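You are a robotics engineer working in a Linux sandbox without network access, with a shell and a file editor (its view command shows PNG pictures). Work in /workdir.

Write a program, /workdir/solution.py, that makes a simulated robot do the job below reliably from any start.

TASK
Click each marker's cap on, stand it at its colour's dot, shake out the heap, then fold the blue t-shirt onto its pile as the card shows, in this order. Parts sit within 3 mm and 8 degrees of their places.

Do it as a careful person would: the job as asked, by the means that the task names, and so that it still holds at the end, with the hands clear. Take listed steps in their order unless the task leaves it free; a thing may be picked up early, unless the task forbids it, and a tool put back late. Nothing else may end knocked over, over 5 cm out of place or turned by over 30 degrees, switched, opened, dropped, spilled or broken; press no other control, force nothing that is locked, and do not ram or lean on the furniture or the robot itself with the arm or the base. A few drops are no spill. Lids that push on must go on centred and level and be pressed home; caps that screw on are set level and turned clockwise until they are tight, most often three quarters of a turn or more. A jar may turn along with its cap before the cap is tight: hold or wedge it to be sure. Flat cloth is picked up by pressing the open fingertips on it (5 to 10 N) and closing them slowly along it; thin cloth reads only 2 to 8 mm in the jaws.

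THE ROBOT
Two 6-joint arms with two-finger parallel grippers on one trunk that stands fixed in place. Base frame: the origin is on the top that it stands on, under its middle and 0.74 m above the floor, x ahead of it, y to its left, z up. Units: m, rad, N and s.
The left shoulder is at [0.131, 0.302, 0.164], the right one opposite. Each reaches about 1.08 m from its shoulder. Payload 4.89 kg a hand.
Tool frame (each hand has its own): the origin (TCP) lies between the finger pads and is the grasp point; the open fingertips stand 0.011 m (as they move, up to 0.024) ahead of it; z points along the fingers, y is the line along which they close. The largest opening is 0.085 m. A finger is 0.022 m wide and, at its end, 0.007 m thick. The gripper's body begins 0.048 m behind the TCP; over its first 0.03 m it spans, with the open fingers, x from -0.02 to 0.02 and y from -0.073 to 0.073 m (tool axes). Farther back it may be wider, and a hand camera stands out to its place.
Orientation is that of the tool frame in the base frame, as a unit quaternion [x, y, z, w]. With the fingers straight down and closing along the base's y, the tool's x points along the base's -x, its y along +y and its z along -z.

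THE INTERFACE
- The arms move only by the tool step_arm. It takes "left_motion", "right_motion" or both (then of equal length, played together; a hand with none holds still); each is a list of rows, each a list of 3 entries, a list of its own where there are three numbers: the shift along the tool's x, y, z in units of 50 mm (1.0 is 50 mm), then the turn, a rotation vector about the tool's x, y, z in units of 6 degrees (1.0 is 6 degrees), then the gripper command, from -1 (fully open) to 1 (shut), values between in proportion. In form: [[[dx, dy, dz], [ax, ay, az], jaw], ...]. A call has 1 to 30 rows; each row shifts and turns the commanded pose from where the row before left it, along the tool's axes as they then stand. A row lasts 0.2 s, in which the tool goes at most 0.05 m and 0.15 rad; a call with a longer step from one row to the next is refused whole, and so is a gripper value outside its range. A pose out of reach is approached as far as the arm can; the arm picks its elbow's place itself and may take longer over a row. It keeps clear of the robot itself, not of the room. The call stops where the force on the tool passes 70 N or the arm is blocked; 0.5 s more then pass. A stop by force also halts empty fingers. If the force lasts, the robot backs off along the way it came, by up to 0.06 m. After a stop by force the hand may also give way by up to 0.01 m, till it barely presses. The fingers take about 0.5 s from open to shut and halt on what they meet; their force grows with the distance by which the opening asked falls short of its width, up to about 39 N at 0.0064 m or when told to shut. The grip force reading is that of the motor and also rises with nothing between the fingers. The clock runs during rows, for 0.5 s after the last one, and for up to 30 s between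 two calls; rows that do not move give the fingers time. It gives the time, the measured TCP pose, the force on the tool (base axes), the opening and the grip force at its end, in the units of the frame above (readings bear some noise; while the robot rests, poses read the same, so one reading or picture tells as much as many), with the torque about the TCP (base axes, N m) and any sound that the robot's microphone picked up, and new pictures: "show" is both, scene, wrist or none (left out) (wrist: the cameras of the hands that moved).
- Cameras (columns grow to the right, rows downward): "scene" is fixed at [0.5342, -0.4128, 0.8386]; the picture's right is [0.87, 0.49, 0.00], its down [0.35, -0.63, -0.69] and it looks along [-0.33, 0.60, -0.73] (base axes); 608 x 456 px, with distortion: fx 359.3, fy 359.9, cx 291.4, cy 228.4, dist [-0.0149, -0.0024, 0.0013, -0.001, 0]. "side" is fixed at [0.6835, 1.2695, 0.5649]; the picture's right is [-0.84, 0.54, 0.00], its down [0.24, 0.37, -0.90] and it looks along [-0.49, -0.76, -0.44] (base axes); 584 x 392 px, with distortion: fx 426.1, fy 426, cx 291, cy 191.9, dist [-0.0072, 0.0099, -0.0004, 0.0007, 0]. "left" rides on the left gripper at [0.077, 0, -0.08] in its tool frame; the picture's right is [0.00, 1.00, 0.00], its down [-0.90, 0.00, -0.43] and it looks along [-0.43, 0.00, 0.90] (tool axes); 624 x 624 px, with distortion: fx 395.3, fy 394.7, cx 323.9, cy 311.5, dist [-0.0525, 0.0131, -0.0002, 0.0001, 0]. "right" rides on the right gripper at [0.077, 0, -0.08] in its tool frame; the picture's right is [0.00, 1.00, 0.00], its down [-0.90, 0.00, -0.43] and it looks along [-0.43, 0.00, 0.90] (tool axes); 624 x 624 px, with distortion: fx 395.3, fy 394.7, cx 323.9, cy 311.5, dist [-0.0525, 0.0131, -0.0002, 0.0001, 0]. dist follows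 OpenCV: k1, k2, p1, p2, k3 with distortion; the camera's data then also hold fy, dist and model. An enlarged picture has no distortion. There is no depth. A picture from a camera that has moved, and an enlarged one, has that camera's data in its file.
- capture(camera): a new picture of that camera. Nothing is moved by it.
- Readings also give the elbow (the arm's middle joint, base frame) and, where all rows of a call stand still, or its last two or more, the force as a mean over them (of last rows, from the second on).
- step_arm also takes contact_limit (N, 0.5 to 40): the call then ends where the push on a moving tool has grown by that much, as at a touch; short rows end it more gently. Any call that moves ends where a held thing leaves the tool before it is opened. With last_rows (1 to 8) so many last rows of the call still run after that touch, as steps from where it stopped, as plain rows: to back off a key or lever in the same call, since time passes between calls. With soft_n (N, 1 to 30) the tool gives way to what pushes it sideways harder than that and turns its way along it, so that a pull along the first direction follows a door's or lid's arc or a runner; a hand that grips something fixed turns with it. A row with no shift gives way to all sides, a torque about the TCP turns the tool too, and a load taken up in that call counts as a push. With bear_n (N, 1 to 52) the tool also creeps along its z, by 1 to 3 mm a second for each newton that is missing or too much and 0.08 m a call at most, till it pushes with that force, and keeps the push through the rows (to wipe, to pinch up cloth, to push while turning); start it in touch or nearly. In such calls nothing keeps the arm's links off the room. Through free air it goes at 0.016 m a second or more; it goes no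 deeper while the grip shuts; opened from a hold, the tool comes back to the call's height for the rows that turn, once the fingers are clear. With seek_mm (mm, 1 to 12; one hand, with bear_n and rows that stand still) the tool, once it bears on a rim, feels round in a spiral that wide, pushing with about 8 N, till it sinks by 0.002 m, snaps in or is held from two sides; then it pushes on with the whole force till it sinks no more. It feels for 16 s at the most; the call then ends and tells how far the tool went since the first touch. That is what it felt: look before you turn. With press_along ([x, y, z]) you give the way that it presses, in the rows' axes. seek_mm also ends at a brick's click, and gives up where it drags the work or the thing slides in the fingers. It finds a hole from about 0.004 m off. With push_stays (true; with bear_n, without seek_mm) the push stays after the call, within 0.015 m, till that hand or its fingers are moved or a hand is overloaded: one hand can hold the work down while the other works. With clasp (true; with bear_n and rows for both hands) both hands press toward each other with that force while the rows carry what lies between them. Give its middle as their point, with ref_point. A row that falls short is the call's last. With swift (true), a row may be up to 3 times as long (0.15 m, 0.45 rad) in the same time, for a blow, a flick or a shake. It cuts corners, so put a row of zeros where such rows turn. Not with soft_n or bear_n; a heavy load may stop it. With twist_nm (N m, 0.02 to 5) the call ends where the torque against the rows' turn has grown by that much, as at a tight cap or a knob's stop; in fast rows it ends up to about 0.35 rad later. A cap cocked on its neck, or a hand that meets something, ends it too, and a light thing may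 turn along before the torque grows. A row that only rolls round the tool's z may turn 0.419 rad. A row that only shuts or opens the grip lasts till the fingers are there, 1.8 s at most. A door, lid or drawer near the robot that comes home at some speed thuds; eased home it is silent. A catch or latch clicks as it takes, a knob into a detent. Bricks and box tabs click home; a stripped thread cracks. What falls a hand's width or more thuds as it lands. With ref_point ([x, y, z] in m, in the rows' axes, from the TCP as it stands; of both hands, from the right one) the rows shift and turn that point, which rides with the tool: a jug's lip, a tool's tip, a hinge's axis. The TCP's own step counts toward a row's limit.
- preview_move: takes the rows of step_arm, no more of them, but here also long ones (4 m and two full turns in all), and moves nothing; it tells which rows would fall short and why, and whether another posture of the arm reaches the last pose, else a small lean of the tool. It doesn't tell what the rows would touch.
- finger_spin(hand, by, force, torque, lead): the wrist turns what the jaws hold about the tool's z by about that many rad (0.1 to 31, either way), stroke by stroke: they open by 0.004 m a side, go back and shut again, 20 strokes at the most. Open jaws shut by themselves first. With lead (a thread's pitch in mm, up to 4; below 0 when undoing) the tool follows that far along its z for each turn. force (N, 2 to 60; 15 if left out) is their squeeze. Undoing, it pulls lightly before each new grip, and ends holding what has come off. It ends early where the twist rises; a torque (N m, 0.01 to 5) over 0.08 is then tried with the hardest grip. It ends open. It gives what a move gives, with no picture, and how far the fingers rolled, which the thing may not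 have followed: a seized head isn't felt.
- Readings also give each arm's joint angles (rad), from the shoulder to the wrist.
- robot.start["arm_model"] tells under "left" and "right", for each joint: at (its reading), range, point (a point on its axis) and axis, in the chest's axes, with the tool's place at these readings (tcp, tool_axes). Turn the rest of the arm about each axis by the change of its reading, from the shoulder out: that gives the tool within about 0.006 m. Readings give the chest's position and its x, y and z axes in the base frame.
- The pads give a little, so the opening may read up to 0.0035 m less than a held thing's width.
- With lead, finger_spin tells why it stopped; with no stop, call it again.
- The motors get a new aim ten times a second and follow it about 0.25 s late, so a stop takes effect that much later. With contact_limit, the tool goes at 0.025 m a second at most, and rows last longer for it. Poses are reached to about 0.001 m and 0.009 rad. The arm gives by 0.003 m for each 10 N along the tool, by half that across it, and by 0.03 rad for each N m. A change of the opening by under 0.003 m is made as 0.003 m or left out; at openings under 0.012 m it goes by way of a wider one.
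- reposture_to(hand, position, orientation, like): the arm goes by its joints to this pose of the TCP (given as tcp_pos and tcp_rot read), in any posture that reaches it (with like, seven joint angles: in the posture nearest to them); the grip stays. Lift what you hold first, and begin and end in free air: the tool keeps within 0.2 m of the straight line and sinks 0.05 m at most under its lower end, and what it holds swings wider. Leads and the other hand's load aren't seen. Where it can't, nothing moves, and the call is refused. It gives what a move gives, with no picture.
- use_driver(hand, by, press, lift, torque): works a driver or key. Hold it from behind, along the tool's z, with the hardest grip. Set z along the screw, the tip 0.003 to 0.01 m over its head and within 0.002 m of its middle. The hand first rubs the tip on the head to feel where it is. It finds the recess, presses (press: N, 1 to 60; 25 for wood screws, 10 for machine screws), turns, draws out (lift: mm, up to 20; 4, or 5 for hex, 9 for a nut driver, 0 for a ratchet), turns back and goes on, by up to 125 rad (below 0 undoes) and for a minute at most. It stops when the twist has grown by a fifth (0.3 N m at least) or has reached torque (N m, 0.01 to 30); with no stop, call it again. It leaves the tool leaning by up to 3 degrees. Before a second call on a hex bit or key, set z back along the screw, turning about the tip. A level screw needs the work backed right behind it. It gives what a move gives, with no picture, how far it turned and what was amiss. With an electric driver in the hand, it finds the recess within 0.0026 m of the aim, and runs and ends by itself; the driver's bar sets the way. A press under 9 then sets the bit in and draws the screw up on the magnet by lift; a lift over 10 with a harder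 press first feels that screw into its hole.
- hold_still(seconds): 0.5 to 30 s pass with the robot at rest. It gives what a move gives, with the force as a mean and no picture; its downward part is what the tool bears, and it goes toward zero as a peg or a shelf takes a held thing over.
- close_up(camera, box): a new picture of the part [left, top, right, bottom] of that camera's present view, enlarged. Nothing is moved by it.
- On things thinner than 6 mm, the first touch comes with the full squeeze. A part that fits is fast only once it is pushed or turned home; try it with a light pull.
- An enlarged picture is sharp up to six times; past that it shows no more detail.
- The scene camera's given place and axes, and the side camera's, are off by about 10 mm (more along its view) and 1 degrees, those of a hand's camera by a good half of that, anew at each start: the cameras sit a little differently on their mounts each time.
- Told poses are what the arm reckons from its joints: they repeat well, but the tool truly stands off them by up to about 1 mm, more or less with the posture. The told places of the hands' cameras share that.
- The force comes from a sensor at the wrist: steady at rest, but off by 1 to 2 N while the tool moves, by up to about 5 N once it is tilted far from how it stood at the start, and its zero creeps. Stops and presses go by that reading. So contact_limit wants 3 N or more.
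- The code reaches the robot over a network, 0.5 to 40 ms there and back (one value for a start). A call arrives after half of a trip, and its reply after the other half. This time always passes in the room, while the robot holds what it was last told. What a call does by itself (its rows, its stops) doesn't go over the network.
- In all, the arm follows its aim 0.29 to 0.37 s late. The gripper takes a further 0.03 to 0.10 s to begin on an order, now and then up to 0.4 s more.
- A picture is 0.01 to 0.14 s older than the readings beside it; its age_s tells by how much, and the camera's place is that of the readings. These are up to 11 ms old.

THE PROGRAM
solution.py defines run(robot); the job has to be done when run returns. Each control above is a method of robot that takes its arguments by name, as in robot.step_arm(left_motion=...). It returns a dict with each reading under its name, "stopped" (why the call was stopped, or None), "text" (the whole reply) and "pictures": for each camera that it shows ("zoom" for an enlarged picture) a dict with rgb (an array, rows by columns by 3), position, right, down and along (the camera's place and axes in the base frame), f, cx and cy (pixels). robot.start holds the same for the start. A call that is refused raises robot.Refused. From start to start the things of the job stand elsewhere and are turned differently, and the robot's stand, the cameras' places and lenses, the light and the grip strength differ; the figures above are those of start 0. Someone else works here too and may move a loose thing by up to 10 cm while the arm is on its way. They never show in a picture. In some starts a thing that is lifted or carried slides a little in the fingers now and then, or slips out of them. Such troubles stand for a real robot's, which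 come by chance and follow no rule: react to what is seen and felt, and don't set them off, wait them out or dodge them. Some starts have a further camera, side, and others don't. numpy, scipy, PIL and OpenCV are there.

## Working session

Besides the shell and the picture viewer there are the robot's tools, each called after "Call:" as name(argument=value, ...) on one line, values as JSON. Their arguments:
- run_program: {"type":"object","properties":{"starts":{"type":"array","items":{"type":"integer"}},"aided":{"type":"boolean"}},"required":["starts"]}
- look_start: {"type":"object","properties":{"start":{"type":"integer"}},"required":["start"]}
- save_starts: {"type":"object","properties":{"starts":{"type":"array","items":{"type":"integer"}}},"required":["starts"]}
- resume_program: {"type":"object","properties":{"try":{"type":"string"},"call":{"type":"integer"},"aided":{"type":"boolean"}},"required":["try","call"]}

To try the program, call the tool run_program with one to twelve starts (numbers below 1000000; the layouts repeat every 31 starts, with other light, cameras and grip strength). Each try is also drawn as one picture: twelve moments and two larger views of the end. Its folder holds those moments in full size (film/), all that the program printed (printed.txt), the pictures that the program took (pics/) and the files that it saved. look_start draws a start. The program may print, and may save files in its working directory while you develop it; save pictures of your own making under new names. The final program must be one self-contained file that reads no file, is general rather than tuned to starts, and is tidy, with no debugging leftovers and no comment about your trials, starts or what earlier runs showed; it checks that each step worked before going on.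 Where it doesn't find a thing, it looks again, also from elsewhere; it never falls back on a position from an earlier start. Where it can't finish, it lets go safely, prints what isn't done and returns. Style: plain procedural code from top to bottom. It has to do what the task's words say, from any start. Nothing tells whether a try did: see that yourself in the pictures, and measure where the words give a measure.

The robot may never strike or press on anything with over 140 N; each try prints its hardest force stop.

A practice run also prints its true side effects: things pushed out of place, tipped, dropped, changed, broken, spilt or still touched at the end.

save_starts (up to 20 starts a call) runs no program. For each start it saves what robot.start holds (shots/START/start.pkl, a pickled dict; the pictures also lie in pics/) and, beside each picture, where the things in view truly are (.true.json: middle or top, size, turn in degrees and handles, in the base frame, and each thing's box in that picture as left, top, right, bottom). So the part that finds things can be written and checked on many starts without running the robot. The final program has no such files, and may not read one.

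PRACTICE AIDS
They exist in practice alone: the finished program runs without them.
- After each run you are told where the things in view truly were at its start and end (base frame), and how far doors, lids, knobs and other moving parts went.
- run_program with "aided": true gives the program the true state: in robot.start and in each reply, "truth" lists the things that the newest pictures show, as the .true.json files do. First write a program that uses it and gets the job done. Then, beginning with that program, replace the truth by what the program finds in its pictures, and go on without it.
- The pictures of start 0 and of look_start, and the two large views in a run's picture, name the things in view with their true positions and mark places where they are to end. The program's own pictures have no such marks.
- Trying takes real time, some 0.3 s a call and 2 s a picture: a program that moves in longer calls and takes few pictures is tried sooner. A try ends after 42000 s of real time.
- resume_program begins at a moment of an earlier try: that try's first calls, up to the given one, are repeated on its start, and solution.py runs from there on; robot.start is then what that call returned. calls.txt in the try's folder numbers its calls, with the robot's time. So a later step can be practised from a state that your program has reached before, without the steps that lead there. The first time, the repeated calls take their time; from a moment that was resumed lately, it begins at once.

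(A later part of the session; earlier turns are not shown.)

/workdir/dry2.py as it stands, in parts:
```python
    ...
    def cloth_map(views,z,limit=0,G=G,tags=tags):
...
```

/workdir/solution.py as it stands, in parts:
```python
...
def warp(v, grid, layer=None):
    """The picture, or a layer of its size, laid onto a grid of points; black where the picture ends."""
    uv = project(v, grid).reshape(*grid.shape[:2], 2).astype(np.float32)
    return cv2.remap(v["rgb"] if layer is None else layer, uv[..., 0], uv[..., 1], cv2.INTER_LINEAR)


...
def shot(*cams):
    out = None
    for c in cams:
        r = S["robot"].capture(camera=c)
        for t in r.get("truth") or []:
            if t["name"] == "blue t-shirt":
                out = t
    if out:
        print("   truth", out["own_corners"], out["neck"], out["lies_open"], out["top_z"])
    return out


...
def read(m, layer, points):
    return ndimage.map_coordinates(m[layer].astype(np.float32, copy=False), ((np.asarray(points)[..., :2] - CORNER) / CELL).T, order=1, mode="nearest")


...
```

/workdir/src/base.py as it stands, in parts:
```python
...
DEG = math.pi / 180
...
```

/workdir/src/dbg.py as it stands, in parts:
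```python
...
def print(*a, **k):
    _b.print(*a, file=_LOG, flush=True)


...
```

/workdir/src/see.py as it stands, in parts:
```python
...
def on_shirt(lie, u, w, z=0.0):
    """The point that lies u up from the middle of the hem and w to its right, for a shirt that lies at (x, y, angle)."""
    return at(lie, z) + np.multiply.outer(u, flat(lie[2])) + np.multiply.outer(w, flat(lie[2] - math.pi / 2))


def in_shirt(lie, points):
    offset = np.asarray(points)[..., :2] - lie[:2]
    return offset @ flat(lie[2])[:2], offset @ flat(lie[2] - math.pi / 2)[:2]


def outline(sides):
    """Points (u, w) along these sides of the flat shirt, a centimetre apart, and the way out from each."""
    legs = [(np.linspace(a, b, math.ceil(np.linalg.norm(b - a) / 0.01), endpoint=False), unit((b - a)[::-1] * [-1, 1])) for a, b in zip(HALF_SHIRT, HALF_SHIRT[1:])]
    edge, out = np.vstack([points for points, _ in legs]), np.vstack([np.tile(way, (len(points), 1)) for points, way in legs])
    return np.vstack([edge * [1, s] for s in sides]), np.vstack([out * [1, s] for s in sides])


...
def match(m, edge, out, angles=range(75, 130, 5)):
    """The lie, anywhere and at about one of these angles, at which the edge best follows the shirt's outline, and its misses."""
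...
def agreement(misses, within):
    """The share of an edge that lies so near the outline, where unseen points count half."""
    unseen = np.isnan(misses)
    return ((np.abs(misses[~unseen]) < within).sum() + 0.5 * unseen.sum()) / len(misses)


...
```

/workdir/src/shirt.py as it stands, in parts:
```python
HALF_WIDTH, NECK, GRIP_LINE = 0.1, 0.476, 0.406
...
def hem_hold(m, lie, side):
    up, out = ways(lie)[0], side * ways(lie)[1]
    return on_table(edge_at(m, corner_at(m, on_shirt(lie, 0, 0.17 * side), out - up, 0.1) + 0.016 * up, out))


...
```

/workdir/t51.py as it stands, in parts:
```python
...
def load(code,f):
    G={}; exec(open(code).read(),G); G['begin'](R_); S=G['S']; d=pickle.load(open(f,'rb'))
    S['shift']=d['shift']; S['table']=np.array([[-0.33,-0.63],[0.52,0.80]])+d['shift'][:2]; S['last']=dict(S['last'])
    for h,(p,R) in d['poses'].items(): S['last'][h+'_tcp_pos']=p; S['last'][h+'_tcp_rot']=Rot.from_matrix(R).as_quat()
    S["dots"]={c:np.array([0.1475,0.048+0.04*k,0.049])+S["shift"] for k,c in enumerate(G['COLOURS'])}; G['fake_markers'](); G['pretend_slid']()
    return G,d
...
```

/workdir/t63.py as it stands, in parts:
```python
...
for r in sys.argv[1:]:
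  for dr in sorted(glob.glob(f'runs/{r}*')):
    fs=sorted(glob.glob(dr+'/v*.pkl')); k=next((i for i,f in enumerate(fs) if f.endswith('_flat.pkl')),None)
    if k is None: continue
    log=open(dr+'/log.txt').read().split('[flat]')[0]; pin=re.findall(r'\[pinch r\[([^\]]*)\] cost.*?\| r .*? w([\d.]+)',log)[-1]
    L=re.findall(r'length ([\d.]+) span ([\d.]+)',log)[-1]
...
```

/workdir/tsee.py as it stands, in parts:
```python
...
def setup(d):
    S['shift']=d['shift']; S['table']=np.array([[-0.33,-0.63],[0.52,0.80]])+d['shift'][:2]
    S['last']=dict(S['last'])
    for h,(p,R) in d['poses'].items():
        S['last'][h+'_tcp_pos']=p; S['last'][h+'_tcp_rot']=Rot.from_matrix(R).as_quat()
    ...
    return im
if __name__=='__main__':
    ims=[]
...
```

View /workdir/tmp/a.png

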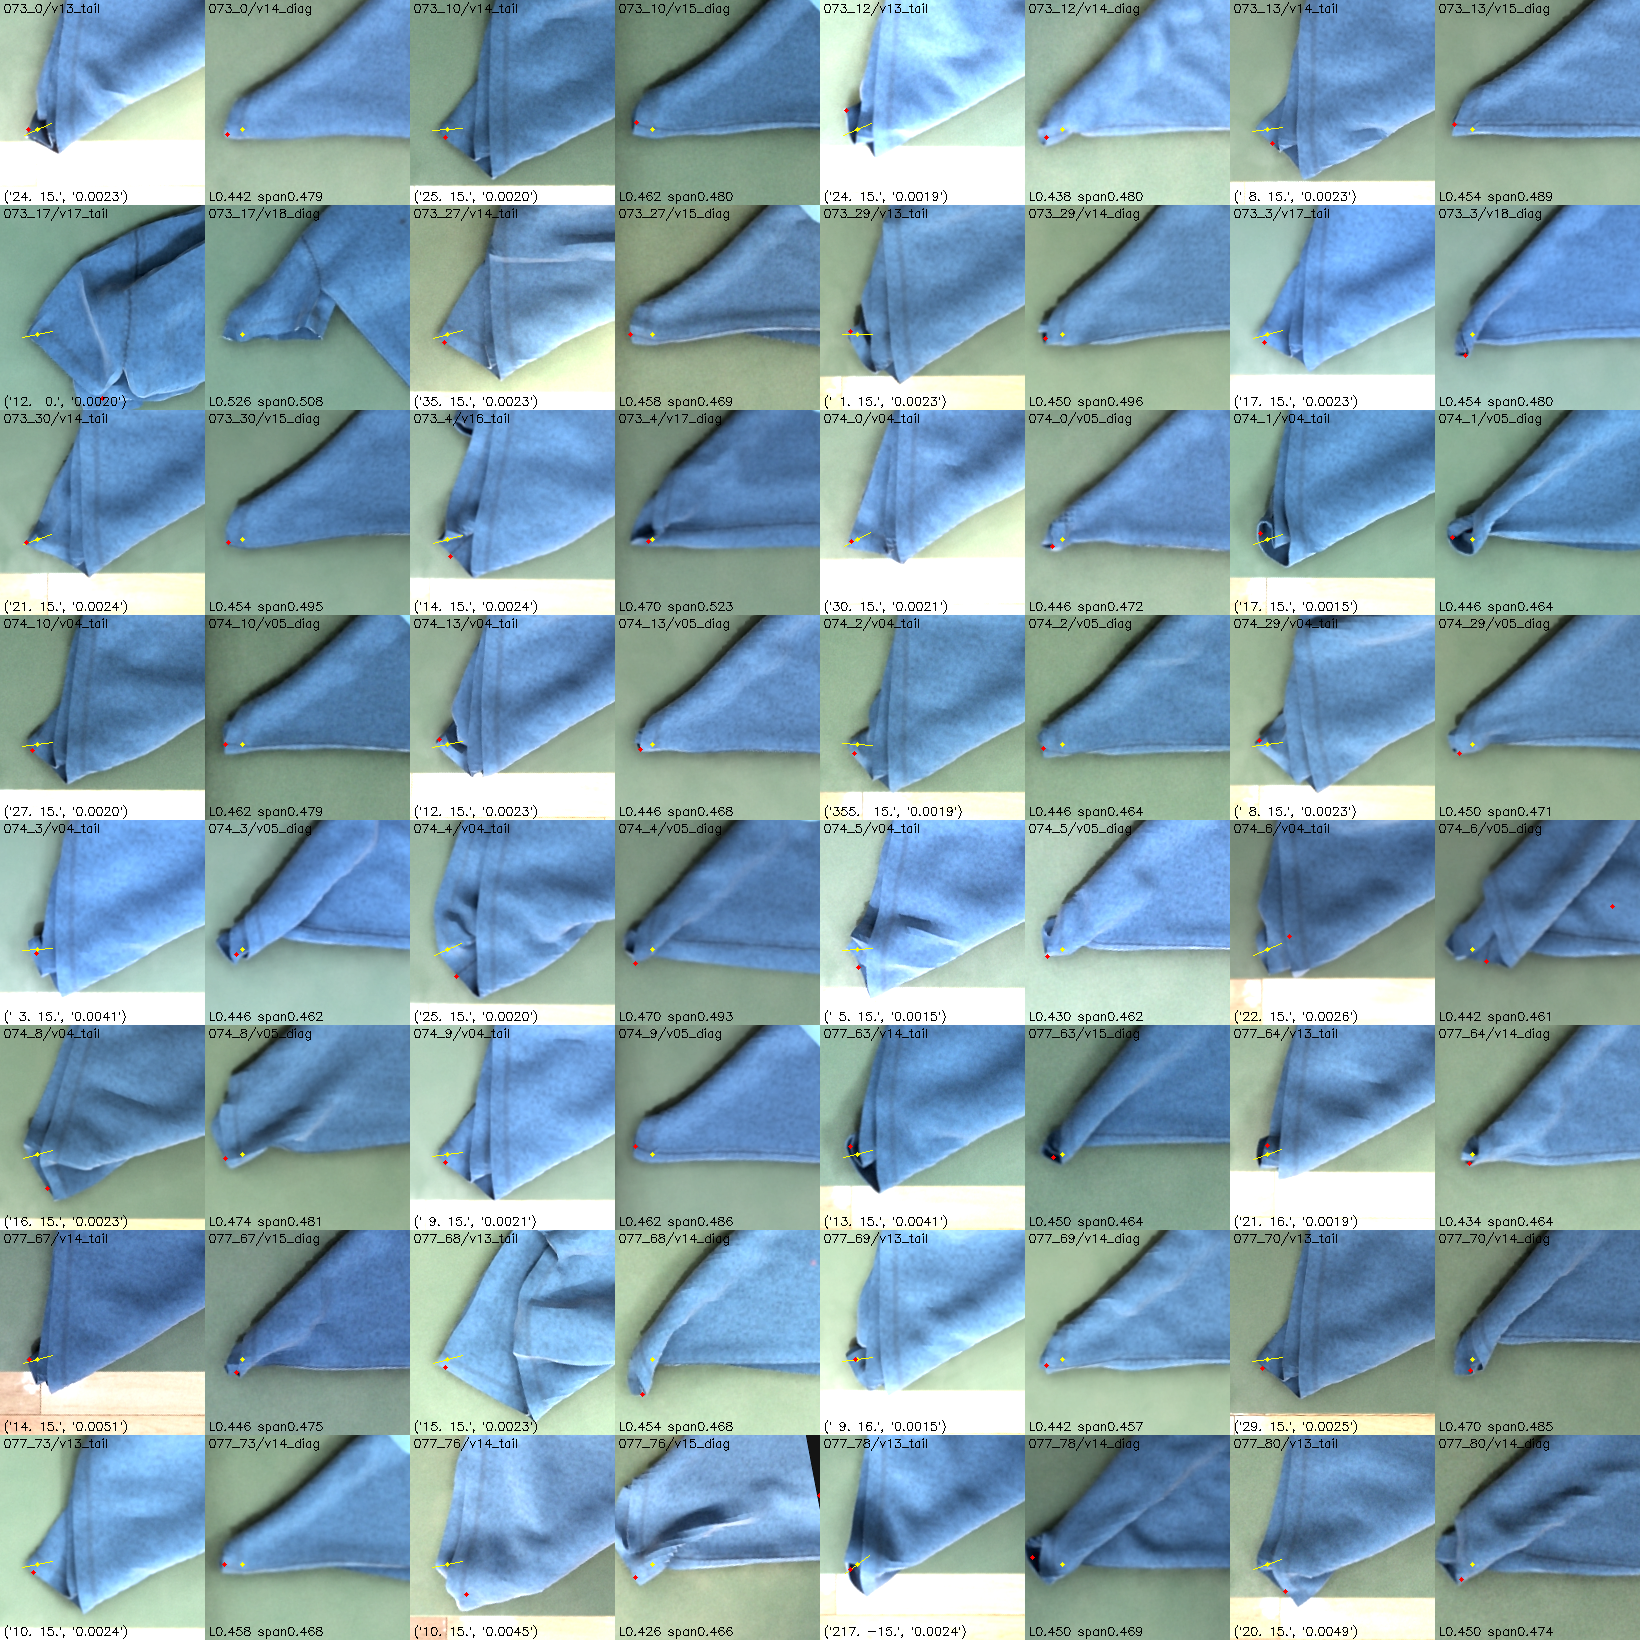

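```bash
cd /workdir && sed -n '/^def run/,$p' runs/074_start0/solution.py | head -50; cat > t64.py <<'E'
"""table stages in fixed frame with pinch spots: t64.py dirs..."""
from tsee import *
import os,re
n=270; rows=[]
for a in sys.argv[1:]:
  r,_,first=a.partition(':')
  for dr in sorted(glob.glob(f'runs/{r}')):
    log=open(dr+'/log.txt').read(); ims=[]
    parts=re.split(r'\n\[(?:diag|flat|flatter|stuck|strip|one|x|table)\]',log)[1:]
    fs=[f for f in sorted(glob.glob(dr+'/v*.pkl'),key=lambda f:int(re.search(r'/v(\d+)',f).group(1))) if re.search(r'_(diag|flat|flatter|stuck|strip|one|x|table)\.pkl',f)]
    for f,part in list(zip(fs,parts))[int(first or 0):]:
        d=pickle.load(open(f,'rb')); setup(d); t=d['truth'] or {}
        c,half=np.array([0.27,0.50])+d['shift'][:2],0.36
        g=np.dstack([*np.meshgrid(c[0]+np.linspace(-half,half,n),c[1]+np.linspace(-half,half,n),indexing='ij'),np.full((n,n),0.005)])
        im=np.zeros((n,n,3),np.uint8)
        for v in d['views']:
            ok=warp(v,g,255-255*v['hidden'])==255; im[ok]=warp(v,g)[ok]
        im=np.ascontiguousarray(im[:,:,::-1]); px=lambda p: tuple(int(x) for x in (((np.array(p[:2])-c)/half/2+0.5)*n)[::-1])
        for p in t.get('own_corners',[])[:2]: cv2.circle(im,px(p),2,(0,0,255),-1)
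        if 'neck' in t: cv2.circle(im,px(t['neck']),2,(255,0,255),-1)
        q=re.search(r'\[(?:pinch|slide) (.*?)\] t=.*?\| l (\[.*?\]).*?\| r (\[.*?\])',part)
        if q:
            for h,k in (('l[',2),('r[',3)):
                if h in q.group(1): cv2.circle(im,px(eval(q.group(k))),4,(0,255,255),1)
        cv2.putText(im,f[5:-4].replace('start',''),(3,12),0,0.4,(0,255,255),1)
        ims.append(im)
    rows+=ims
W=int(os.environ.get('W',6)); rows+=[np.zeros((n,n,3),np.uint8)]*(-len(rows)%W)
cv2.imwrite('tmp/a.png',np.vstack([np.hstack(rows[i:i+W]) for i in range(0,len(rows),W)]))
E
python t64.py '074*:-2' 077_start71 077_start76:-3 077_start78:-4 && echo ok
```

```text
def run(robot):
    global V
    begin(robot)
    V = {}
    S["dice"] = np.random.default_rng(START)
    def job():
        quick_setup()
        pretend_slid()
        find_pile()
        shake_out(*find_heap())
        S["tag"] = "diag"
        for k in range(5):
            m = inspect()
            next_step(m, [])
            lie = match(m, *side_piece(1))[0]
            if k < 4:
                V["lead"], V["side"] = [(0.075, 0), (0.02, 0), (-0.03, 0), (0, 0.05)][(k + ORDER.index(START)) % 4]
                S["tag"] = "flat"
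                if not attempt(spread, m, lie, 1):
                    attempt(put_shirt_down)
                    attempt(release, 0.04, HANDS)
        shake_out(*sleeve_hold(m, match(m, *side_piece(-1))[0], -1))
        S["tag"] = "diag"
        next_step(inspect(), [])
    guarded(job)


ORDER = [0, 1, 5, 6, 4, 8, 9, 10, 2, 3, 13, 29]
ok
```

View /workdir/tmp/a.png

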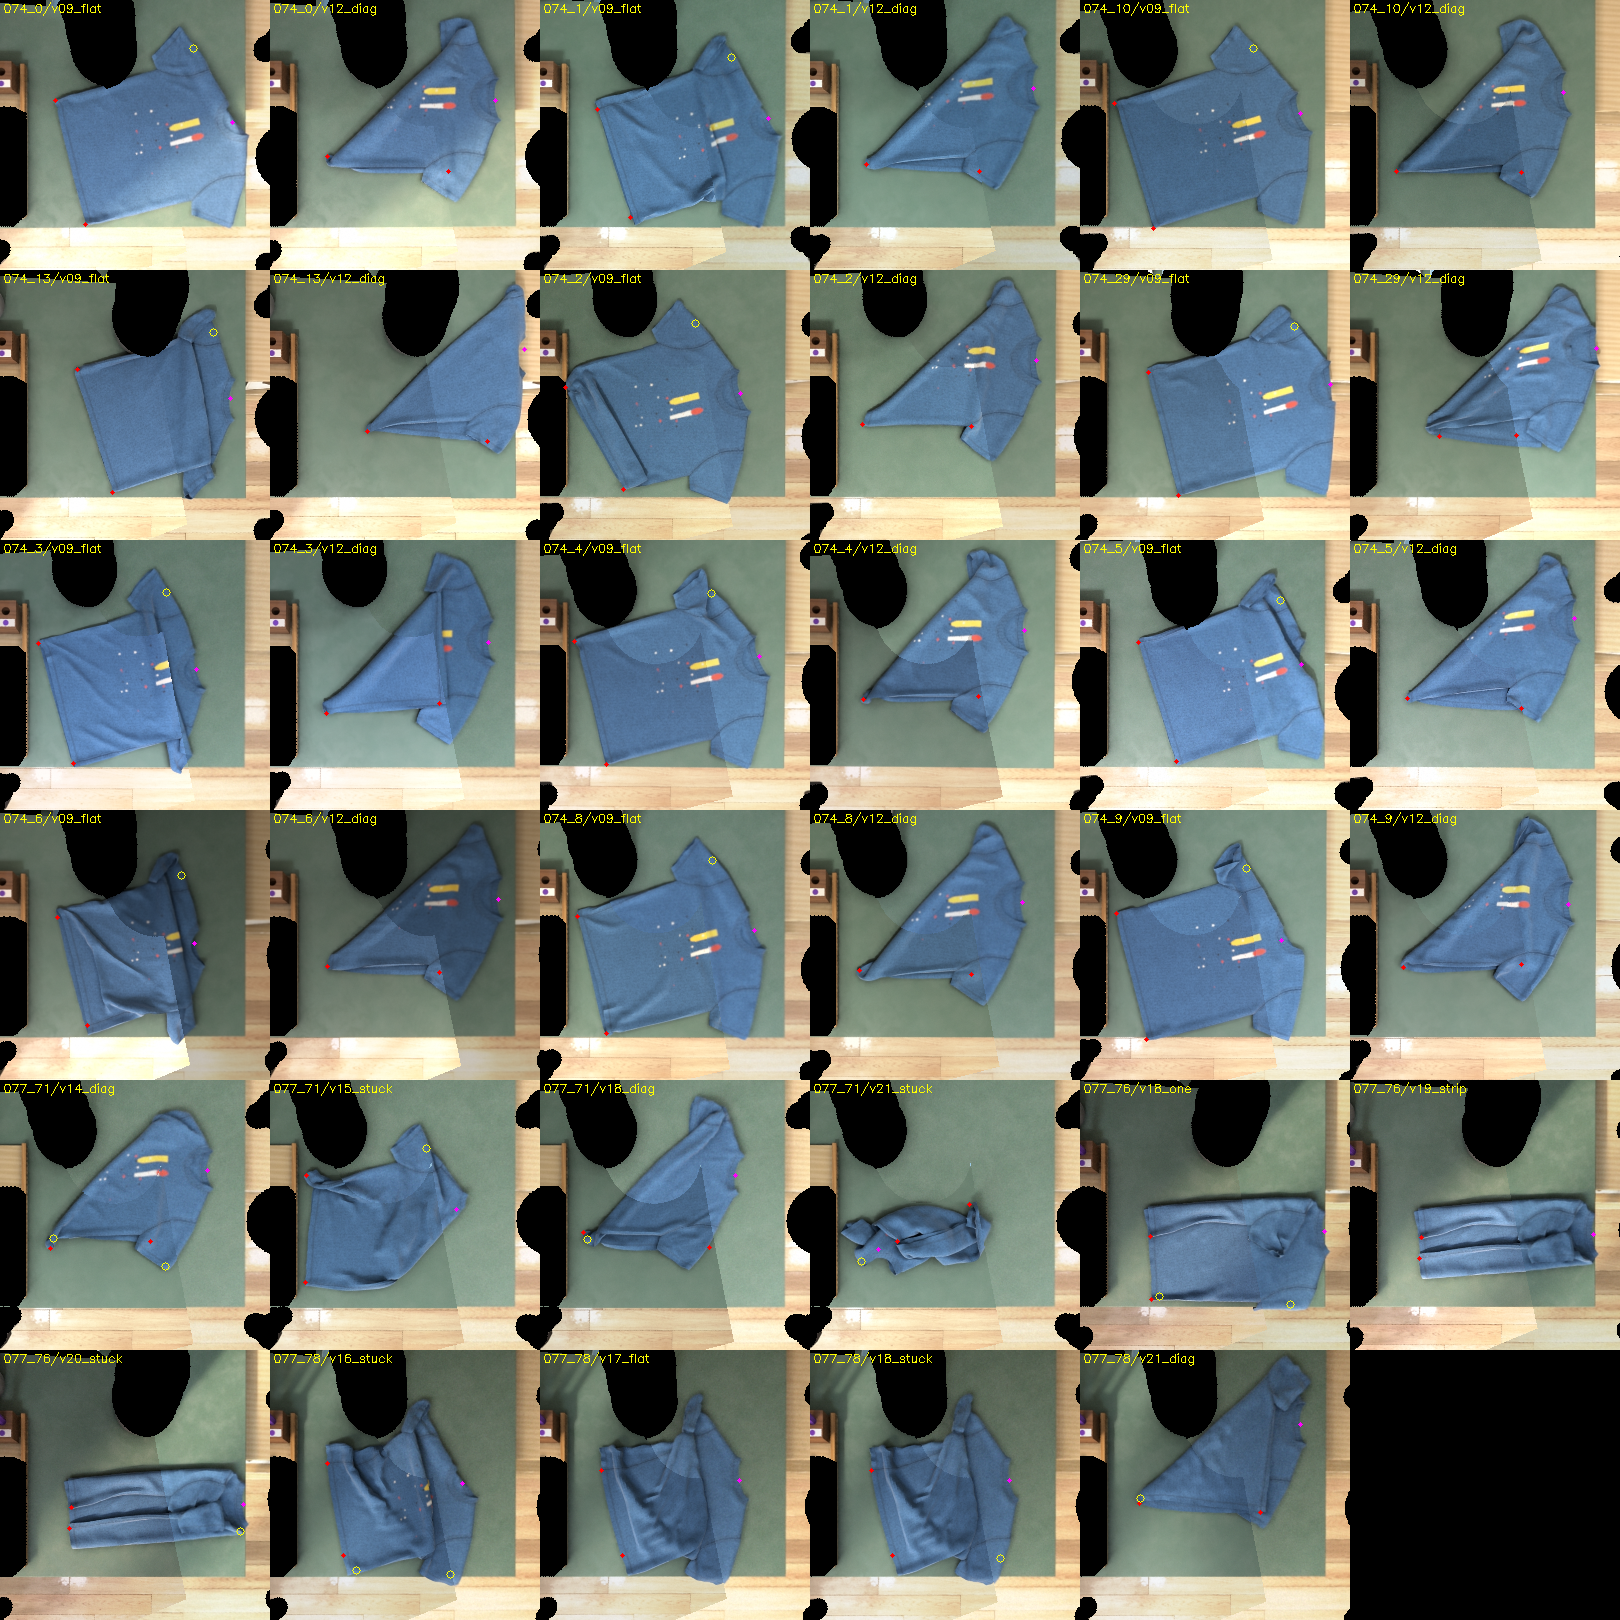

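```bash
cd /workdir && cat src/see.py; cat t61.py
```

```text
CELL = 0.002
CORNER, CELLS = np.array([-0.3, -0.35]), (500, 800)
HALF_SHIRT = np.array([(0, 0), (0, 0.17), (0.28, 0.175), (0.268, 0.21), (0.359, 0.274), (0.438, 0.152), (0.473, 0.074), (0.486, 0.06), (0.476, 0)])


def hidden_in(v, pile):
    """Where in the picture the robot, or the pile, hides what lies on the table."""
    hidden = np.zeros(v["rgb"].shape[:2], np.uint8)
    for hand, side in zip(HANDS, (-1, 1)):
        foot = np.array([at(ARM_BASE * side, z) * [side, 1, 1] for z in (0.03, 0.1, 0.17)])
        for centres, radii in [(arm(hand, *pose(hand))[2], ARM_RADII), hand_balls(*pose(hand), opening(hand)), (foot, np.full(3, 0.072))]:
            for pixel, depth, radius in zip(project(v, centres), (centres - v["place"]) @ v["axes"][:, 2], radii):
                if depth > 1.5 * radius and np.abs(pixel).max() < 2000:
                    cv2.circle(hidden, pixel.astype(int).tolist(), int(6 + 1.12 * v["lens"][0, 0] * radius / depth), 1, -1)
    corners = np.array(list(itertools.product(*(boxes()[4] + [[-0.012], [0.012]]).T)))
    if pile and ((corners - v["place"]) @ v["axes"][:, 2]).min() > 0.02:
        cv2.fillConvexPoly(hidden, cv2.convexHull(project(v, corners).astype(np.int32)), 1)
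    return hidden


def glance(hand, pile=True):
    v = snap(hand)
    return dict(v, hidden=hidden_in(v, pile))


def is_blue(rgb):
    a, b = chroma(cv2.GaussianBlur(rgb, (0, 0), 0.8))
    return (b > 0.10) & (b - a > 0.28) & (a < 0.02) & (rgb.max(-1) > 20)


def cloth_map(views, z, limits=(-np.inf, np.inf)):
    """The shirt as seen from above at the level z, within limits in y: which cells are seen, and how far each lies outside its outline."""
    grid = np.dstack([*(CORNER[:, None, None] + CELL * np.indices(CELLS)), np.full(CELLS, z)])
    rgb, seen = np.zeros((*CELLS, 3), np.uint8), np.zeros(CELLS, bool)
    for v in views:
        new = warp(v, grid, 255 - 255 * v["hidden"]) == 255
        rgb[new & ~seen], seen = warp(v, grid)[new & ~seen], seen | new
    distance, nearest = ndimage.distance_transform_edt(~seen, return_indices=True)
    blue = is_blue(rgb[tuple(nearest)]) & (distance < 0.03 / CELL) & (limits[0] < grid[..., 1]) & (grid[..., 1] < limits[1])
    labels, count = ndimage.label(ndimage.binary_opening(ndimage.binary_fill_holes(ndimage.binary_closing(blue, iterations=2))))
    areas = ndimage.sum(seen, labels, range(1, count + 1)) * CELL ** 2
    if not count or areas.max() < 0.004:
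        return None
    body = labels == 1 + areas.argmax()
    outside = np.where(body, 0.5 - ndimage.distance_transform_edt(body), ndimage.distance_transform_edt(~body) - 0.5) * CELL
    return {"rgb": rgb, "seen": seen, "body": body & seen, "outside": outside, "points": CORNER + CELL * np.argwhere(body & seen)}


def read(m, layer, points):
    return ndimage.map_coordinates(m[layer].astype(np.float32, copy=False), ((np.asarray(points)[..., :2] - CORNER) / CELL).T, order=1, mode="nearest")


def on_shirt(lie, u, w, z=0.0):
    """The point that lies u up from the middle of the hem and w to its right, for a shirt that lies at (x, y, angle)."""
    return at(lie, z) + np.multiply.outer(u, flat(lie[2])) + np.multiply.outer(w, flat(lie[2] - math.pi / 2))


def in_shirt(lie, points):
    offset = np.asarray(points)[..., :2] - lie[:2]
    return offset @ flat(lie[2])[:2], offset @ flat(lie[2] - math.pi / 2)[:2]


def outline(sides):
    """Points (u, w) along these sides of the flat shirt, a centimetre apart, and the way out from each."""
    legs = [(np.linspace(a, b, math.ceil(np.linalg.norm(b - a) / 0.01), endpoint=False), unit((b - a)[::-1] * [-1, 1])) for a, b in zip(HALF_SHIRT, HALF_SHIRT[1:])]
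    edge, out = np.vstack([points for points, _ in legs]), np.vstack([np.tile(way, (len(points), 1)) for points, way in legs])
    return np.vstack([edge * [1, s] for s in sides]), np.vstack([out * [1, s] for s in sides])


def refine(m, lie, edge):
    """The lie near this one at which the edge best follows the shirt's outline, and the misses at those of its points that are seen."""
    seen = read(m, "seen", on_shirt(lie, *edge.T)) > 0.5
    fit = least_squares(lambda x: read(m, "outside", on_shirt(x, *edge[seen].T)), lie, x_scale=[1, 1, 4], diff_step=1e-3, loss="cauchy", f_scale=0.005, max_nfev=30)
    return fit.x, np.where(seen, read(m, "outside", on_shirt(fit.x, *edge.T)), np.nan)


def match(m, edge, out, angles=range(75, 130, 5)):
    """The lie, anywhere and at about one of these angles, at which the edge best follows the shirt's outline, and its misses."""
    low, high = ((m["points"].min(0) - 0.05 - CORNER) / CELL).astype(int).clip(0), ((m["points"].max(0) + 0.05 - CORNER) / CELL).astype(int)
    signs = np.where(m["body"], 1.0, -1.0 * m["seen"])[low[0]:high[0]:2, low[1]:high[1]:2].astype(np.float32)
    middle, best = edge.mean(0), (-np.inf,)
    for angle in np.array(angles) * DEG:
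        kernel = np.zeros((181, 181), np.float32)
        for offset in (-0.03, -0.016, -0.006, 0.006, 0.016):
            cells = np.round(on_shirt((0, 0, angle), *(edge - middle + offset * out).T)[:, :2] / (2 * CELL)).astype(int) + 90
            np.add.at(kernel, tuple(cells.T), 1 if offset < 0 else -1.5)
        scores = cv2.filter2D(np.pad(signs, 1, constant_values=-1), -1, kernel, borderType=cv2.BORDER_REPLICATE)[1:-1, 1:-1]
        place = CORNER + CELL * (low + 2 * np.array(np.unravel_index(scores.argmax(), scores.shape)))
        best = max(best, (scores.max(), np.r_[on_shirt((*place, angle), *-middle)[:2], angle]), key=lambda b: b[0])
    return refine(m, best[1], edge)


def agreement(misses, within):
    """The share of an edge that lies so near the outline, where unseen points count half."""
    unseen = np.isnan(misses)
    return ((np.abs(misses[~unseen]) < within).sum() + 0.5 * unseen.sum()) / len(misses)


def side_piece(side):
    """The outline from the hem to the shoulder, in which the armpit counts threefold."""
    edge, out = outline([side])
    counts = (np.abs(edge[:, 1]) > 0.1) * (edge[:, 0] > 0.02) * (1 + 2 * (np.linalg.norm(np.abs(edge) - HALF_SHIRT[2], axis=1) < 0.045))
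    return np.repeat(edge, counts, axis=0), np.repeat(out, counts, axis=0)


def find_print(m):
    """The middle of the yellow and red print on the shirt's front; None if it doesn't show."""
    a, b = chroma(m["rgb"])
    cells = np.argwhere(m["body"] & (m["outside"] < -0.008) & (b - a < np.median((b - a)[m["body"]]) - 0.7))
    return CORNER + CELL * cells.mean(0) if len(cells) * CELL ** 2 > 0.0004 else None


def relief(views, grid):
    """The cloth's height over a millimetre grid: the level at which the views agree best on its grain."""
    grains, levels, scores = [], np.arange(0.03, 0.125, 0.001), []
    for v in views:
        light = np.log(v["rgb"].sum(-1, dtype=np.float32) + 20)
        grain = cv2.GaussianBlur(light, (0, 0), 0.8) - cv2.GaussianBlur(light, (0, 0), 3)
        grains.append(grain / np.sqrt(cv2.GaussianBlur(grain ** 2, (0, 0), 4) + 1e-6) * (1 - v["hidden"]))
    for z in levels:
        laid = np.array([warp(v, grid + z * Z, grain) for v, grain in zip(views, grains)])
        scores.append(cv2.GaussianBlur(laid.sum(0) ** 2 - (laid ** 2).sum(0), (0, 0), 5))
    heights = ndimage.median_filter(levels[ndimage.gaussian_filter1d(scores, 1, axis=0).argmax(0)], 11)
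    patches = ndimage.label(ndimage.morphological_gradient(heights, 3) < 0.0045)[0]
    stray = (patches == 0) | (np.bincount(patches.ravel())[patches] < 900)
    return heights[tuple(ndimage.distance_transform_edt(stray, return_indices=True)[1])]


def find_collar(m, lie):
    """The lie near this one at which the shirt's neck follows the outline, and how well it does."""
    edge, out = outline([1, -1])
    neck = np.abs(edge[:, 1]) < 0.085
    edge, neck = edge[neck & (edge[:, 0] > 0.4)], on_shirt(lie, 0.476, 0)
    best = (np.inf,)
    for angle in lie[2] + np.arange(-14, 15, 2) * DEG:
        origins = on_shirt((*neck[:2], angle), *np.meshgrid(np.arange(-0.06, 0.061, 0.003) - 0.476, np.arange(-0.04, 0.041, 0.003))).reshape(-1, 1, 3)
        misses = read(m, "outside", (origins + on_shirt((0, 0, angle), *edge.T)).reshape(-1, 3)).reshape(len(origins), -1)
        scores = np.minimum(np.abs(misses), 0.01).mean(1) + 0.002 * (angle - lie[2]) ** 2
        best = min(best, (scores.min(), np.r_[origins[scores.argmin(), 0, :2], angle]), key=lambda b: b[0])
    return best[1], best[0]
import pickle,glob,numpy as np,os,time
G={}; exec(open('solution.py').read(),G); globals().update({k:v for k,v in G.items() if k!='print'})
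class R_: start=pickle.load(open('shots/0/start.pkl','rb'))
begin(R_); G['print']=lambda *a: None
D=pickle.load(open('tmp/odd.pkl','rb'))
for f in sorted(glob.glob('runs/073*/v*_strip.pkl')+glob.glob('runs/073*/v*_one.pkl')+glob.glob('runs/074*/v1*_diag.pkl')):
    d=pickle.load(open(f,'rb')); D.append((f,d,cloth_map(d['views'],0.003)))
for f,d,m in D:
    S['shift']=d['shift']; S['table']=np.array([[-0.33,-0.63],[0.52,0.80]])+d['shift'][:2]
    t=time.time()
    print(f[5:-4],[(s[0].__name__,s[3] if len(s)>3 else '') for s in next_steps(m,[shake_out])],f"{time.time()-t:.1f}")
```

```bash
cd /workdir && grep -h -B3 -A6 "robot's body" runs/077_start71/log.txt runs/077_start78/log.txt | grep -v truth | cut -c1-420; grep -l "robot's body" runs/*/log.txt runs/*/printed.txt | tr '\n' ' '
```

```text
press r 4.8 0.0034 l 0.3 0.0042
press r 7.5 0.0030 l 7.3 0.0021
[pinch r[113.  30.] l[238.  -0.] cost 105] t=633.2 wall=2009 | l [0.406, 0.681, 0.026] F[-1.6, 1.1, 10.4] w0.0019 | r [0.333, 0.382, 0.028] F[2.9, -1.0, 10.4] w0.0059
Setback: a move was stopped: stopped in row 6 (right hand): the arm was blocked (arm near the robot's body); the commanded pose is now the measured one.
STUCK a move was stopped: stopped in row 6 (right hand): the arm was blocked (arm near the robot's body); the commanded pose is now the measured one ['spread', 'lay', 'go', 'play'] 647.2
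[stuck] t=660.8 wall=2227 | l [-0.099, 0.898, 0.298] F[0.3, -0.6, 0.7] w0.0853 | r [0.33, 0.364, 0.377] F[1.2, -0.5, -0.4] w0.0853
open [0.291 0.275 1.56 ] [0.348 0.39  1.85 ] 0.41 print 0.0 | 1 117 0.53 | -1 103 0.77
any -1 [0.363 0.345 1.799] 0.7710843373493976
press l 0.7 0.0066
press l 1.7 0.0027
--
press r 2.8 0.0020 l 5.6 0.0028
press r 8.2 0.0015
[pinch r[99. 15.] l[244.  15.] cost 57] t=610.8 wall=2024 | l [0.505, 0.664, 0.028] F[0.2, -0.3, 9.7] w0.0048 | r [0.488, 0.429, 0.027] F[0.3, -0.6, 9.9] w0.0024
Setback: a move was stopped: stopped in row 8 (left hand): the arm was blocked (arm near the robot's body); the commanded pose is now the measured one.
STUCK a move was stopped: stopped in row 8 (left hand): the arm was blocked (arm near the robot's body); the commanded pose is now the measured one ['spread', 'lay', 'go', 'play'] 623.3
   ## step_arm left hand out of reach, approached as far as the arm can: row 4 (row 4: the arm would meet the robot's body; short by 0.021 m and 0.0 rad) [[0.038, 0.542, 0.032, 0.754, -0.444, 0.416, 0.246], [0.169, 0.301, 0.056, 0.472, 0.793, 0.197, -0.33]]
Setback: an arm fell short of its goal.
STUCK an arm fell short of its goal ['put_shirt_down', 'release', 'go', 'play'] 624.8
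   ## step_arm left hand out of reach, approached as far as the arm can: row 4 (row 4: the arm would meet the robot's body; short by 0.025 m and 0.0 rad) [[0.038, 0.542, 0.032, 0.754, -0.444, 0.416, 0.246], [0.169, 0.301, 0.08, 0.473, 0.793, 0.197, -0.329]]
Setback: an arm fell short of its goal.
STUCK an arm fell short of its goal ['release', 'go', 'play'] 626.5
[stuck] t=639.3 wall=2238 | l [-0.101, 0.899, 0.299] F[0.1, -0.2, -0.1] w0.0852 | r [0.317, 0.329, 0.389] F[0.5, 0.8, -0.1] w0.0852
open [0.368 0.218 1.839] [0.347 0.34  1.815] 0.00 print 9.0 | 1 106 0.94 | -1 87 0.78
press r 3.1 0.0018 l 4.3 0.0028
runs/014_start32/log.txt runs/014_start49/log.txt runs/014_start56/log.txt runs/015_start31/log.txt runs/015_start32/log.txt runs/015_start33/log.txt runs/015_start34/log.txt runs/068_start20/log.txt runs/070_start19/log.txt runs/072_start25/log.txt runs/073_start25/log.txt runs/077_start68/log.txt runs/077_start71/log.txt runs/077_start78/log.txt 
```

```bash
cd /workdir && cat > t65.py <<'E'
from tsee import *
import re,os
def top_piece(side):
    edge,out=outline([1,-1]); w=edge[:,1]*side
    keep=(edge[:,0]>0.305)&(w>-0.15)
    return edge[keep],out[keep]
if not os.path.exists('tmp/maps.pkl'):
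    D=[]
    for f in sorted(glob.glob('runs/07[0-7]*/v*.pkl')):
        if re.search(r'_(diag|stuck)\.pkl',f) or re.search(r'07[47].*_flat\.pkl',f) or re.search(r'077.*_(one|strip)\.pkl',f):
            d=pickle.load(open(f,'rb')); setup(d); m=cloth_map(d['views'],0.003)
            if m: m['outside']=m['outside'].astype(np.float32); D.append((f,{k:d[k] for k in ('shift','poses','truth')},m))
    pickle.dump(D,open('tmp/maps.pkl','wb'))
D=pickle.load(open('tmp/maps.pkl','rb'))
if __name__=='__main__':
  for f,d,m in D:
    setup(d); t=d['truth']; s=''
    for piece in (side_piece,top_piece):
        lie,e=match(m,*piece(1))
        try: hem=hem_hold(m,lie,1); dh=min(np.linalg.norm(hem[:2]-np.array(c[:2])) for c in t['own_corners'][:2]); hu,hw=in_shirt(lie,hem)
        except Exception: dh=hu=hw=9
        s+=f" | {agreement(e,0.013):.2f} {agreement(e,0.007):.2f} a{lie[2]/DEG:.0f} neck {np.linalg.norm(on_shirt(lie,NECK,0)[:2]-t['neck'][:2])*1000:.0f} hem {dh*1000:.0f} ({hu*1000:.0f},{hw*1000:.0f})"
        if piece is side_piece: old=agreement(e,0.013)>0.68 and 77<lie[2]/DEG<116 and dh<0.035
    if not old or agreement(e,0.013)<0.85: print(f[5:-4].replace('start',''),s)
  print(len(D))
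E
python t65.py
```

```text
070_1/v05_diag  | 0.55 0.45 a108 neck 121 hem 9000 (9000,9000) | 0.74 0.46 a86 neck 175 hem 62 (94,165)
070_1/v08_diag  | 0.64 0.59 a125 neck 491 hem 217 (-21,121) | 0.53 0.49 a124 neck 487 hem 269 (47,272)
070_1/v11_diag  | 0.59 0.35 a94 neck 67 hem 9000 (9000,9000) | 0.91 0.86 a75 neck 12 hem 9000 (9000,9000)
070_1/v14_diag  | 0.70 0.57 a126 neck 433 hem 320 (58,175) | 0.72 0.54 a140 neck 384 hem 318 (73,100)
070_19/v11_stuck  | 0.60 0.59 a93 neck 85 hem 42 (-8,156) | 0.47 0.39 a120 neck 186 hem 82 (31,75)
070_21/v05_diag  | 0.90 0.89 a95 neck 40 hem 8 (28,158) | 0.67 0.51 a103 neck 29 hem 7 (41,111)
070_22/v08_stuck  | 0.88 0.82 a98 neck 26 hem 17 (5,160) | 0.70 0.67 a106 neck 1 hem 16 (8,113)
070_22/v12_diag  | 0.48 0.42 a112 neck 468 hem 335 (21,137) | 0.58 0.33 a117 neck 414 hem 335 (111,199)
070_24/v13_diag  | 0.56 0.51 a117 neck 492 hem 307 (-42,109) | 0.54 0.37 a83 neck 315 hem 9000 (9000,9000)
070_25/v05_diag  | 0.98 0.86 a91 neck 15 hem 15 (67,194) | 0.84 0.74 a93 neck 14 hem 15 (69,183)
070_6/v05_diag  | 0.57 0.52 a111 neck 490 hem 261 (-17,126) | 0.67 0.49 a127 neck 383 hem 261 (111,139)
070_6/v08_diag  | 0.54 0.43 a95 neck 214 hem 9000 (9000,9000) | 0.65 0.61 a91 neck 218 hem 27 (93,144)
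070_6/v11_diag  | 0.58 0.53 a122 neck 497 hem 251 (-33,121) | 0.59 0.48 a120 neck 509 hem 327 (-31,221)
070_6/v14_diag  | 0.66 0.51 a110 neck 87 hem 9000 (9000,9000) | 1.00 0.98 a83 neck 4 hem 9000 (9000,9000)
073_0/v18_diag  | 0.53 0.42 a109 neck 403 hem 306 (-37,93) | 0.54 0.40 a98 neck 312 hem 349 (80,186)
073_13/v15_diag  | 0.96 0.94 a91 neck 34 hem 18 (25,162) | 0.72 0.51 a99 neck 32 hem 17 (35,112)
073_17/v15_stuck  | 0.63 0.48 a104 neck 141 hem 9000 (9000,9000) | 0.42 0.37 a98 neck 80 hem 9000 (9000,9000)
073_17/v18_diag  | 0.67 0.55 a75 neck 213 hem 320 (59,175) | 0.74 0.68 a73 neck 221 hem 320 (56,188)
073_25/v15_diag  | 0.70 0.45 a117 neck 61 hem 9000 (9000,9000) | 0.74 0.53 a112 neck 49 hem 9000 (9000,9000)
073_25/v18_diag  | 0.60 0.55 a110 neck 462 hem 323 (-39,113) | 0.65 0.47 a120 neck 386 hem 325 (65,142)
073_25/v21_diag  | 0.55 0.41 a75 neck 306 hem 351 (56,164) | 0.68 0.63 a119 neck 193 hem 9000 (9000,9000)
073_4/v17_diag  | 0.95 0.69 a94 neck 37 hem 4 (28,158) | 0.84 0.63 a95 neck 45 hem 4 (32,154)
074_13/v05_diag  | 0.98 0.95 a89 neck 35 hem 14 (20,165) | 0.75 0.53 a99 neck 14 hem 15 (32,106)
074_13/v07_flat  | 0.77 0.76 a111 neck 35 hem 15 (6,161) | 0.81 0.68 a118 neck 75 hem 14 (26,203)
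074_13/v08_flat  | 0.63 0.58 a110 neck 38 hem 16 (101,162) | 0.89 0.67 a93 neck 10 hem 9000 (9000,9000)
074_13/v09_flat  | 0.60 0.58 a110 neck 37 hem 16 (101,163) | 0.88 0.67 a93 neck 10 hem 9000 (9000,9000)
074_13/v12_diag  | 0.57 0.40 a102 neck 9 hem 13 (30,128) | 0.72 0.51 a106 neck 21 hem 13 (37,106)
074_2/v08_flat  | 0.99 0.92 a100 neck 19 hem 47 (54,158) | 1.00 0.91 a104 neck 3 hem 48 (57,143)
074_29/v12_diag  | 0.60 0.54 a86 neck 98 hem 21 (72,156) | 0.98 0.98 a96 neck 7 hem 13 (34,184)
074_3/v09_flat  | 0.67 0.64 a108 neck 61 hem 13 (42,160) | 0.81 0.61 a105 neck 21 hem 13 (104,178)
074_5/v09_flat  | 0.90 0.88 a108 neck 79 hem 15 (14,165) | 0.63 0.51 a121 neck 46 hem 14 (33,90)
074_5/v12_diag  | 0.67 0.60 a88 neck 73 hem 12 (58,158) | 0.95 0.91 a95 neck 3 hem 13 (23,179)
074_6/v07_flat  | 0.71 0.54 a114 neck 63 hem 9000 (9000,9000) | 0.74 0.53 a119 neck 162 hem 18 (73,225)
074_6/v08_flat  | 0.72 0.55 a114 neck 63 hem 9000 (9000,9000) | 0.75 0.46 a119 neck 161 hem 18 (73,220)
074_6/v09_flat  | 0.72 0.60 a114 neck 62 hem 9000 (9000,9000) | 0.68 0.49 a105 neck 41 hem 9000 (9000,9000)
074_9/v08_flat  | 0.76 0.72 a103 neck 112 hem 16 (40,162) | 0.75 0.51 a117 neck 71 hem 15 (60,94)
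074_9/v09_flat  | 1.00 0.86 a107 neck 63 hem 21 (13,151) | 0.68 0.58 a111 neck 34 hem 21 (33,103)
077_63/v20_strip  | 0.60 0.55 a102 neck 92 hem 56 (-13,160) | 0.40 0.39 a99 neck 3 hem 56 (24,100)
077_64/v15_flat  | 0.92 0.88 a96 neck 18 hem 38 (69,159) | 0.98 0.79 a101 neck 13 hem 39 (66,139)
077_64/v18_one  | 0.84 0.78 a95 neck 12 hem 29 (62,162) | 0.70 0.67 a99 neck 3 hem 29 (62,139)
077_64/v19_strip  | 0.58 0.52 a94 neck 83 hem 53 (12,151) | 0.51 0.42 a126 neck 198 hem 9000 (9000,9000)
077_67/v19_strip  | 0.58 0.54 a100 neck 104 hem 68 (-9,159) | 0.42 0.39 a100 neck 3 hem 68 (31,69)
077_69/v17_one  | 0.95 0.90 a98 neck 17 hem 17 (11,156) | 0.79 0.65 a102 neck 4 hem 17 (14,125)
077_69/v18_strip  | 0.58 0.55 a100 neck 95 hem 57 (-15,155) | 0.49 0.42 a129 neck 203 hem 122 (56,83)
077_70/v19_strip  | 0.60 0.58 a103 neck 93 hem 54 (-17,162) | 0.44 0.40 a101 neck 2 hem 54 (24,94)
077_71/v15_stuck  | 0.53 0.49 a117 neck 317 hem 9000 (9000,9000) | 0.67 0.58 a73 neck 22 hem 9000 (9000,9000)
077_71/v18_diag  | 0.60 0.47 a96 neck 33 hem 36 (98,161) | 1.00 0.91 a86 neck 12 hem 33 (97,216)
077_71/v21_stuck  | 0.66 0.46 a124 neck 326 hem 9000 (9000,9000) | 0.33 0.30 a86 neck 389 hem 113 (100,243)
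077_73/v17_one  | 0.88 0.80 a97 neck 22 hem 20 (9,160) | 0.68 0.65 a103 neck 1 hem 20 (13,117)
077_73/v18_strip  | 0.60 0.58 a103 neck 71 hem 53 (-8,148) | 0.42 0.39 a105 neck 3 hem 54 (25,71)
077_76/v15_diag  | 0.98 0.92 a95 neck 27 hem 20 (51,165) | 0.70 0.56 a100 neck 27 hem 18 (58,138)
077_76/v18_one  | 0.71 0.64 a92 neck 16 hem 21 (14,156) | 0.67 0.63 a97 neck 4 hem 20 (20,117)
077_76/v19_strip  | 0.60 0.53 a96 neck 102 hem 50 (-4,159) | 0.47 0.42 a127 neck 217 hem 9000 (9000,9000)
077_76/v20_stuck  | 0.58 0.52 a96 neck 104 hem 51 (-11,159) | 0.49 0.39 a131 neck 219 hem 9000 (9000,9000)
077_78/v15_flat  | 0.89 0.73 a99 neck 6 hem 45 (113,181) | 1.00 0.96 a100 neck 6 hem 45 (113,176)
077_78/v16_stuck  | 0.94 0.77 a106 neck 39 hem 47 (101,165) | 0.89 0.60 a113 neck 23 hem 9000 (9000,9000)
077_78/v17_flat  | 0.90 0.71 a106 neck 14 hem 9000 (9000,9000) | 1.00 0.88 a105 neck 12 hem 9000 (9000,9000)
077_78/v18_stuck  | 0.90 0.72 a106 neck 15 hem 9000 (9000,9000) | 1.00 0.88 a105 neck 11 hem 9000 (9000,9000)
077_78/v21_diag  | 0.60 0.47 a100 neck 16 hem 15 (46,140) | 0.86 0.84 a94 neck 2 hem 15 (46,175)
077_80/v18_strip  | 0.59 0.53 a104 neck 84 hem 52 (-6,153) | 0.42 0.39 a99 neck 1 hem 52 (32,117)
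160
```

```bash
cd /workdir && grep "would meet" runs/06[0-9]*/log.txt runs/07*/log.txt | cut -c1-400 | sed 's/out of reach, approached as far as the arm can//; s/## step_arm//' | head -40; grep -c "STUCK.*blocked" runs/06[0-9]*/log.txt runs/07*/log.txt | grep -v ":0"; grep -h "STUCK.*blocked" runs/06[0-9]*/log.txt runs/07*/log.txt | cut -c20-250
```

```text
runs/068_start14/log.txt:    right hand : row 5 (row 5: the arm would meet the other arm; short by 0.023 m and 0.0 rad) [[0.26, 0.566, 0.176, 0.828, -0.511, 0.192, 0.125], [0.378, 0.267, 0.199, 0.749, -0.663, 0.004, 0.005]]
runs/068_start20/log.txt:    right hand : row 3 (row 3: the arm would meet the robot's body; short by 0.005 m and 0.052 rad) [[0.006, 0.626, 0.064, 0.885, -0.245, 0.388, 0.076], [0.138, 0.319, 0.071, 0.772, -0.61, -0.12, -0.129]]
runs/068_start20/log.txt:    right hand : row 2 (row 2: the arm would meet the robot's body; short by 0.005 m and 0.052 rad) [[0.009, 0.624, 0.067, 0.886, -0.247, 0.385, 0.077], [0.139, 0.319, 0.074, 0.778, -0.601, -0.13, -0.132]]
runs/070_start19/log.txt:    left hand : row 18 (row 18: the arm would meet the robot's body; short by 0.006 m and 0.017 rad) [[0.309, 0.672, 0.035, 0.874, -0.017, 0.485, 0.011], [0.248, 0.332, 0.035, 0.219, 0.941, 0.06, -0.252]]
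runs/070_start19/log.txt:    left hand : row 2 (row 2: the arm would meet the robot's body; short by 0.004 m and 0.0 rad) [[0.311, 0.672, 0.035, 0.874, -0.017, 0.485, 0.011], [0.254, 0.332, 0.038, 0.224, 0.94, 0.063, -0.251]]
runs/070_start19/log.txt:    right hand : row 1 (row 1: the arm would meet the other arm; short by 0.014 m and 0.052 rad) [[0.387, 0.342, 0.046, 0.065, 0.987, 0.022, -0.148], [0.23, 0.329, 0.032, 0.917, -0.369, -0.126, -0.081]]
runs/072_start25/log.txt:    right hand : row 1 (row 1: the arm would meet the robot's body; short by 0.004 m and 0.0 rad) [[0.357, 0.58, 0.09, 0.258, 0.966, 0.001, -0.003], [0.154, -0.343, 0.032, 0.843, 0.472, -0.226, 0.124]]
runs/073_start25/log.txt:    right hand : row 2 (row 2: the arm would meet the robot's body; short by 0.008 m and 0.0 rad) [[0.357, 0.58, 0.089, 0.259, 0.966, 0.001, 0.001], [0.155, -0.339, 0.037, 0.832, 0.466, -0.262, 0.148]]
runs/073_start25/log.txt:    right hand : row 1 (row 1: the arm would meet the robot's body; short by 0.029 m and 0.0 rad) [[0.357, 0.58, 0.089, 0.259, 0.966, 0.001, 0.001], [0.156, -0.338, 0.039, 0.832, 0.466, -0.261, 0.147]]
runs/077_start68/log.txt:    left hand : row 5 (row 5: the arm would meet the robot's body; short by 0.003 m and 0.0 rad) [[0.046, 0.556, 0.117, 0.79, -0.381, 0.434, 0.207], [0.156, 0.225, 0.138, 0.678, 0.723, -0.089, 0.097]]
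runs/077_start78/log.txt:    left hand : row 4 (row 4: the arm would meet the robot's body; short by 0.021 m and 0.0 rad) [[0.038, 0.542, 0.032, 0.754, -0.444, 0.416, 0.246], [0.169, 0.301, 0.056, 0.472, 0.793, 0.197, -0.33]]
runs/077_start78/log.txt:    left hand : row 4 (row 4: the arm would meet the robot's body; short by 0.025 m and 0.0 rad) [[0.038, 0.542, 0.032, 0.754, -0.444, 0.416, 0.246], [0.169, 0.301, 0.08, 0.473, 0.793, 0.197, -0.329]]
runs/068_start14/log.txt:1
runs/077_start71/log.txt:1
runs/077_start78/log.txt:1
opped: stopped in row 11 (left hand): the arm was blocked (arm near the other arm); the commanded pose is now the measured one ['job', 'fold_shirt', 'lay_open', 'spread', 'follow', 'go', 'play']
opped: stopped in row 6 (right hand): the arm was blocked (arm near the robot's body); the commanded pose is now the measured one ['spread', 'lay', 'go', 'play'] 647.2
opped: stopped in row 8 (left hand): the arm was blocked (arm near the robot's body); the commanded pose is now the measured one ['spread', 'lay', 'go', 'play'] 623.3
```

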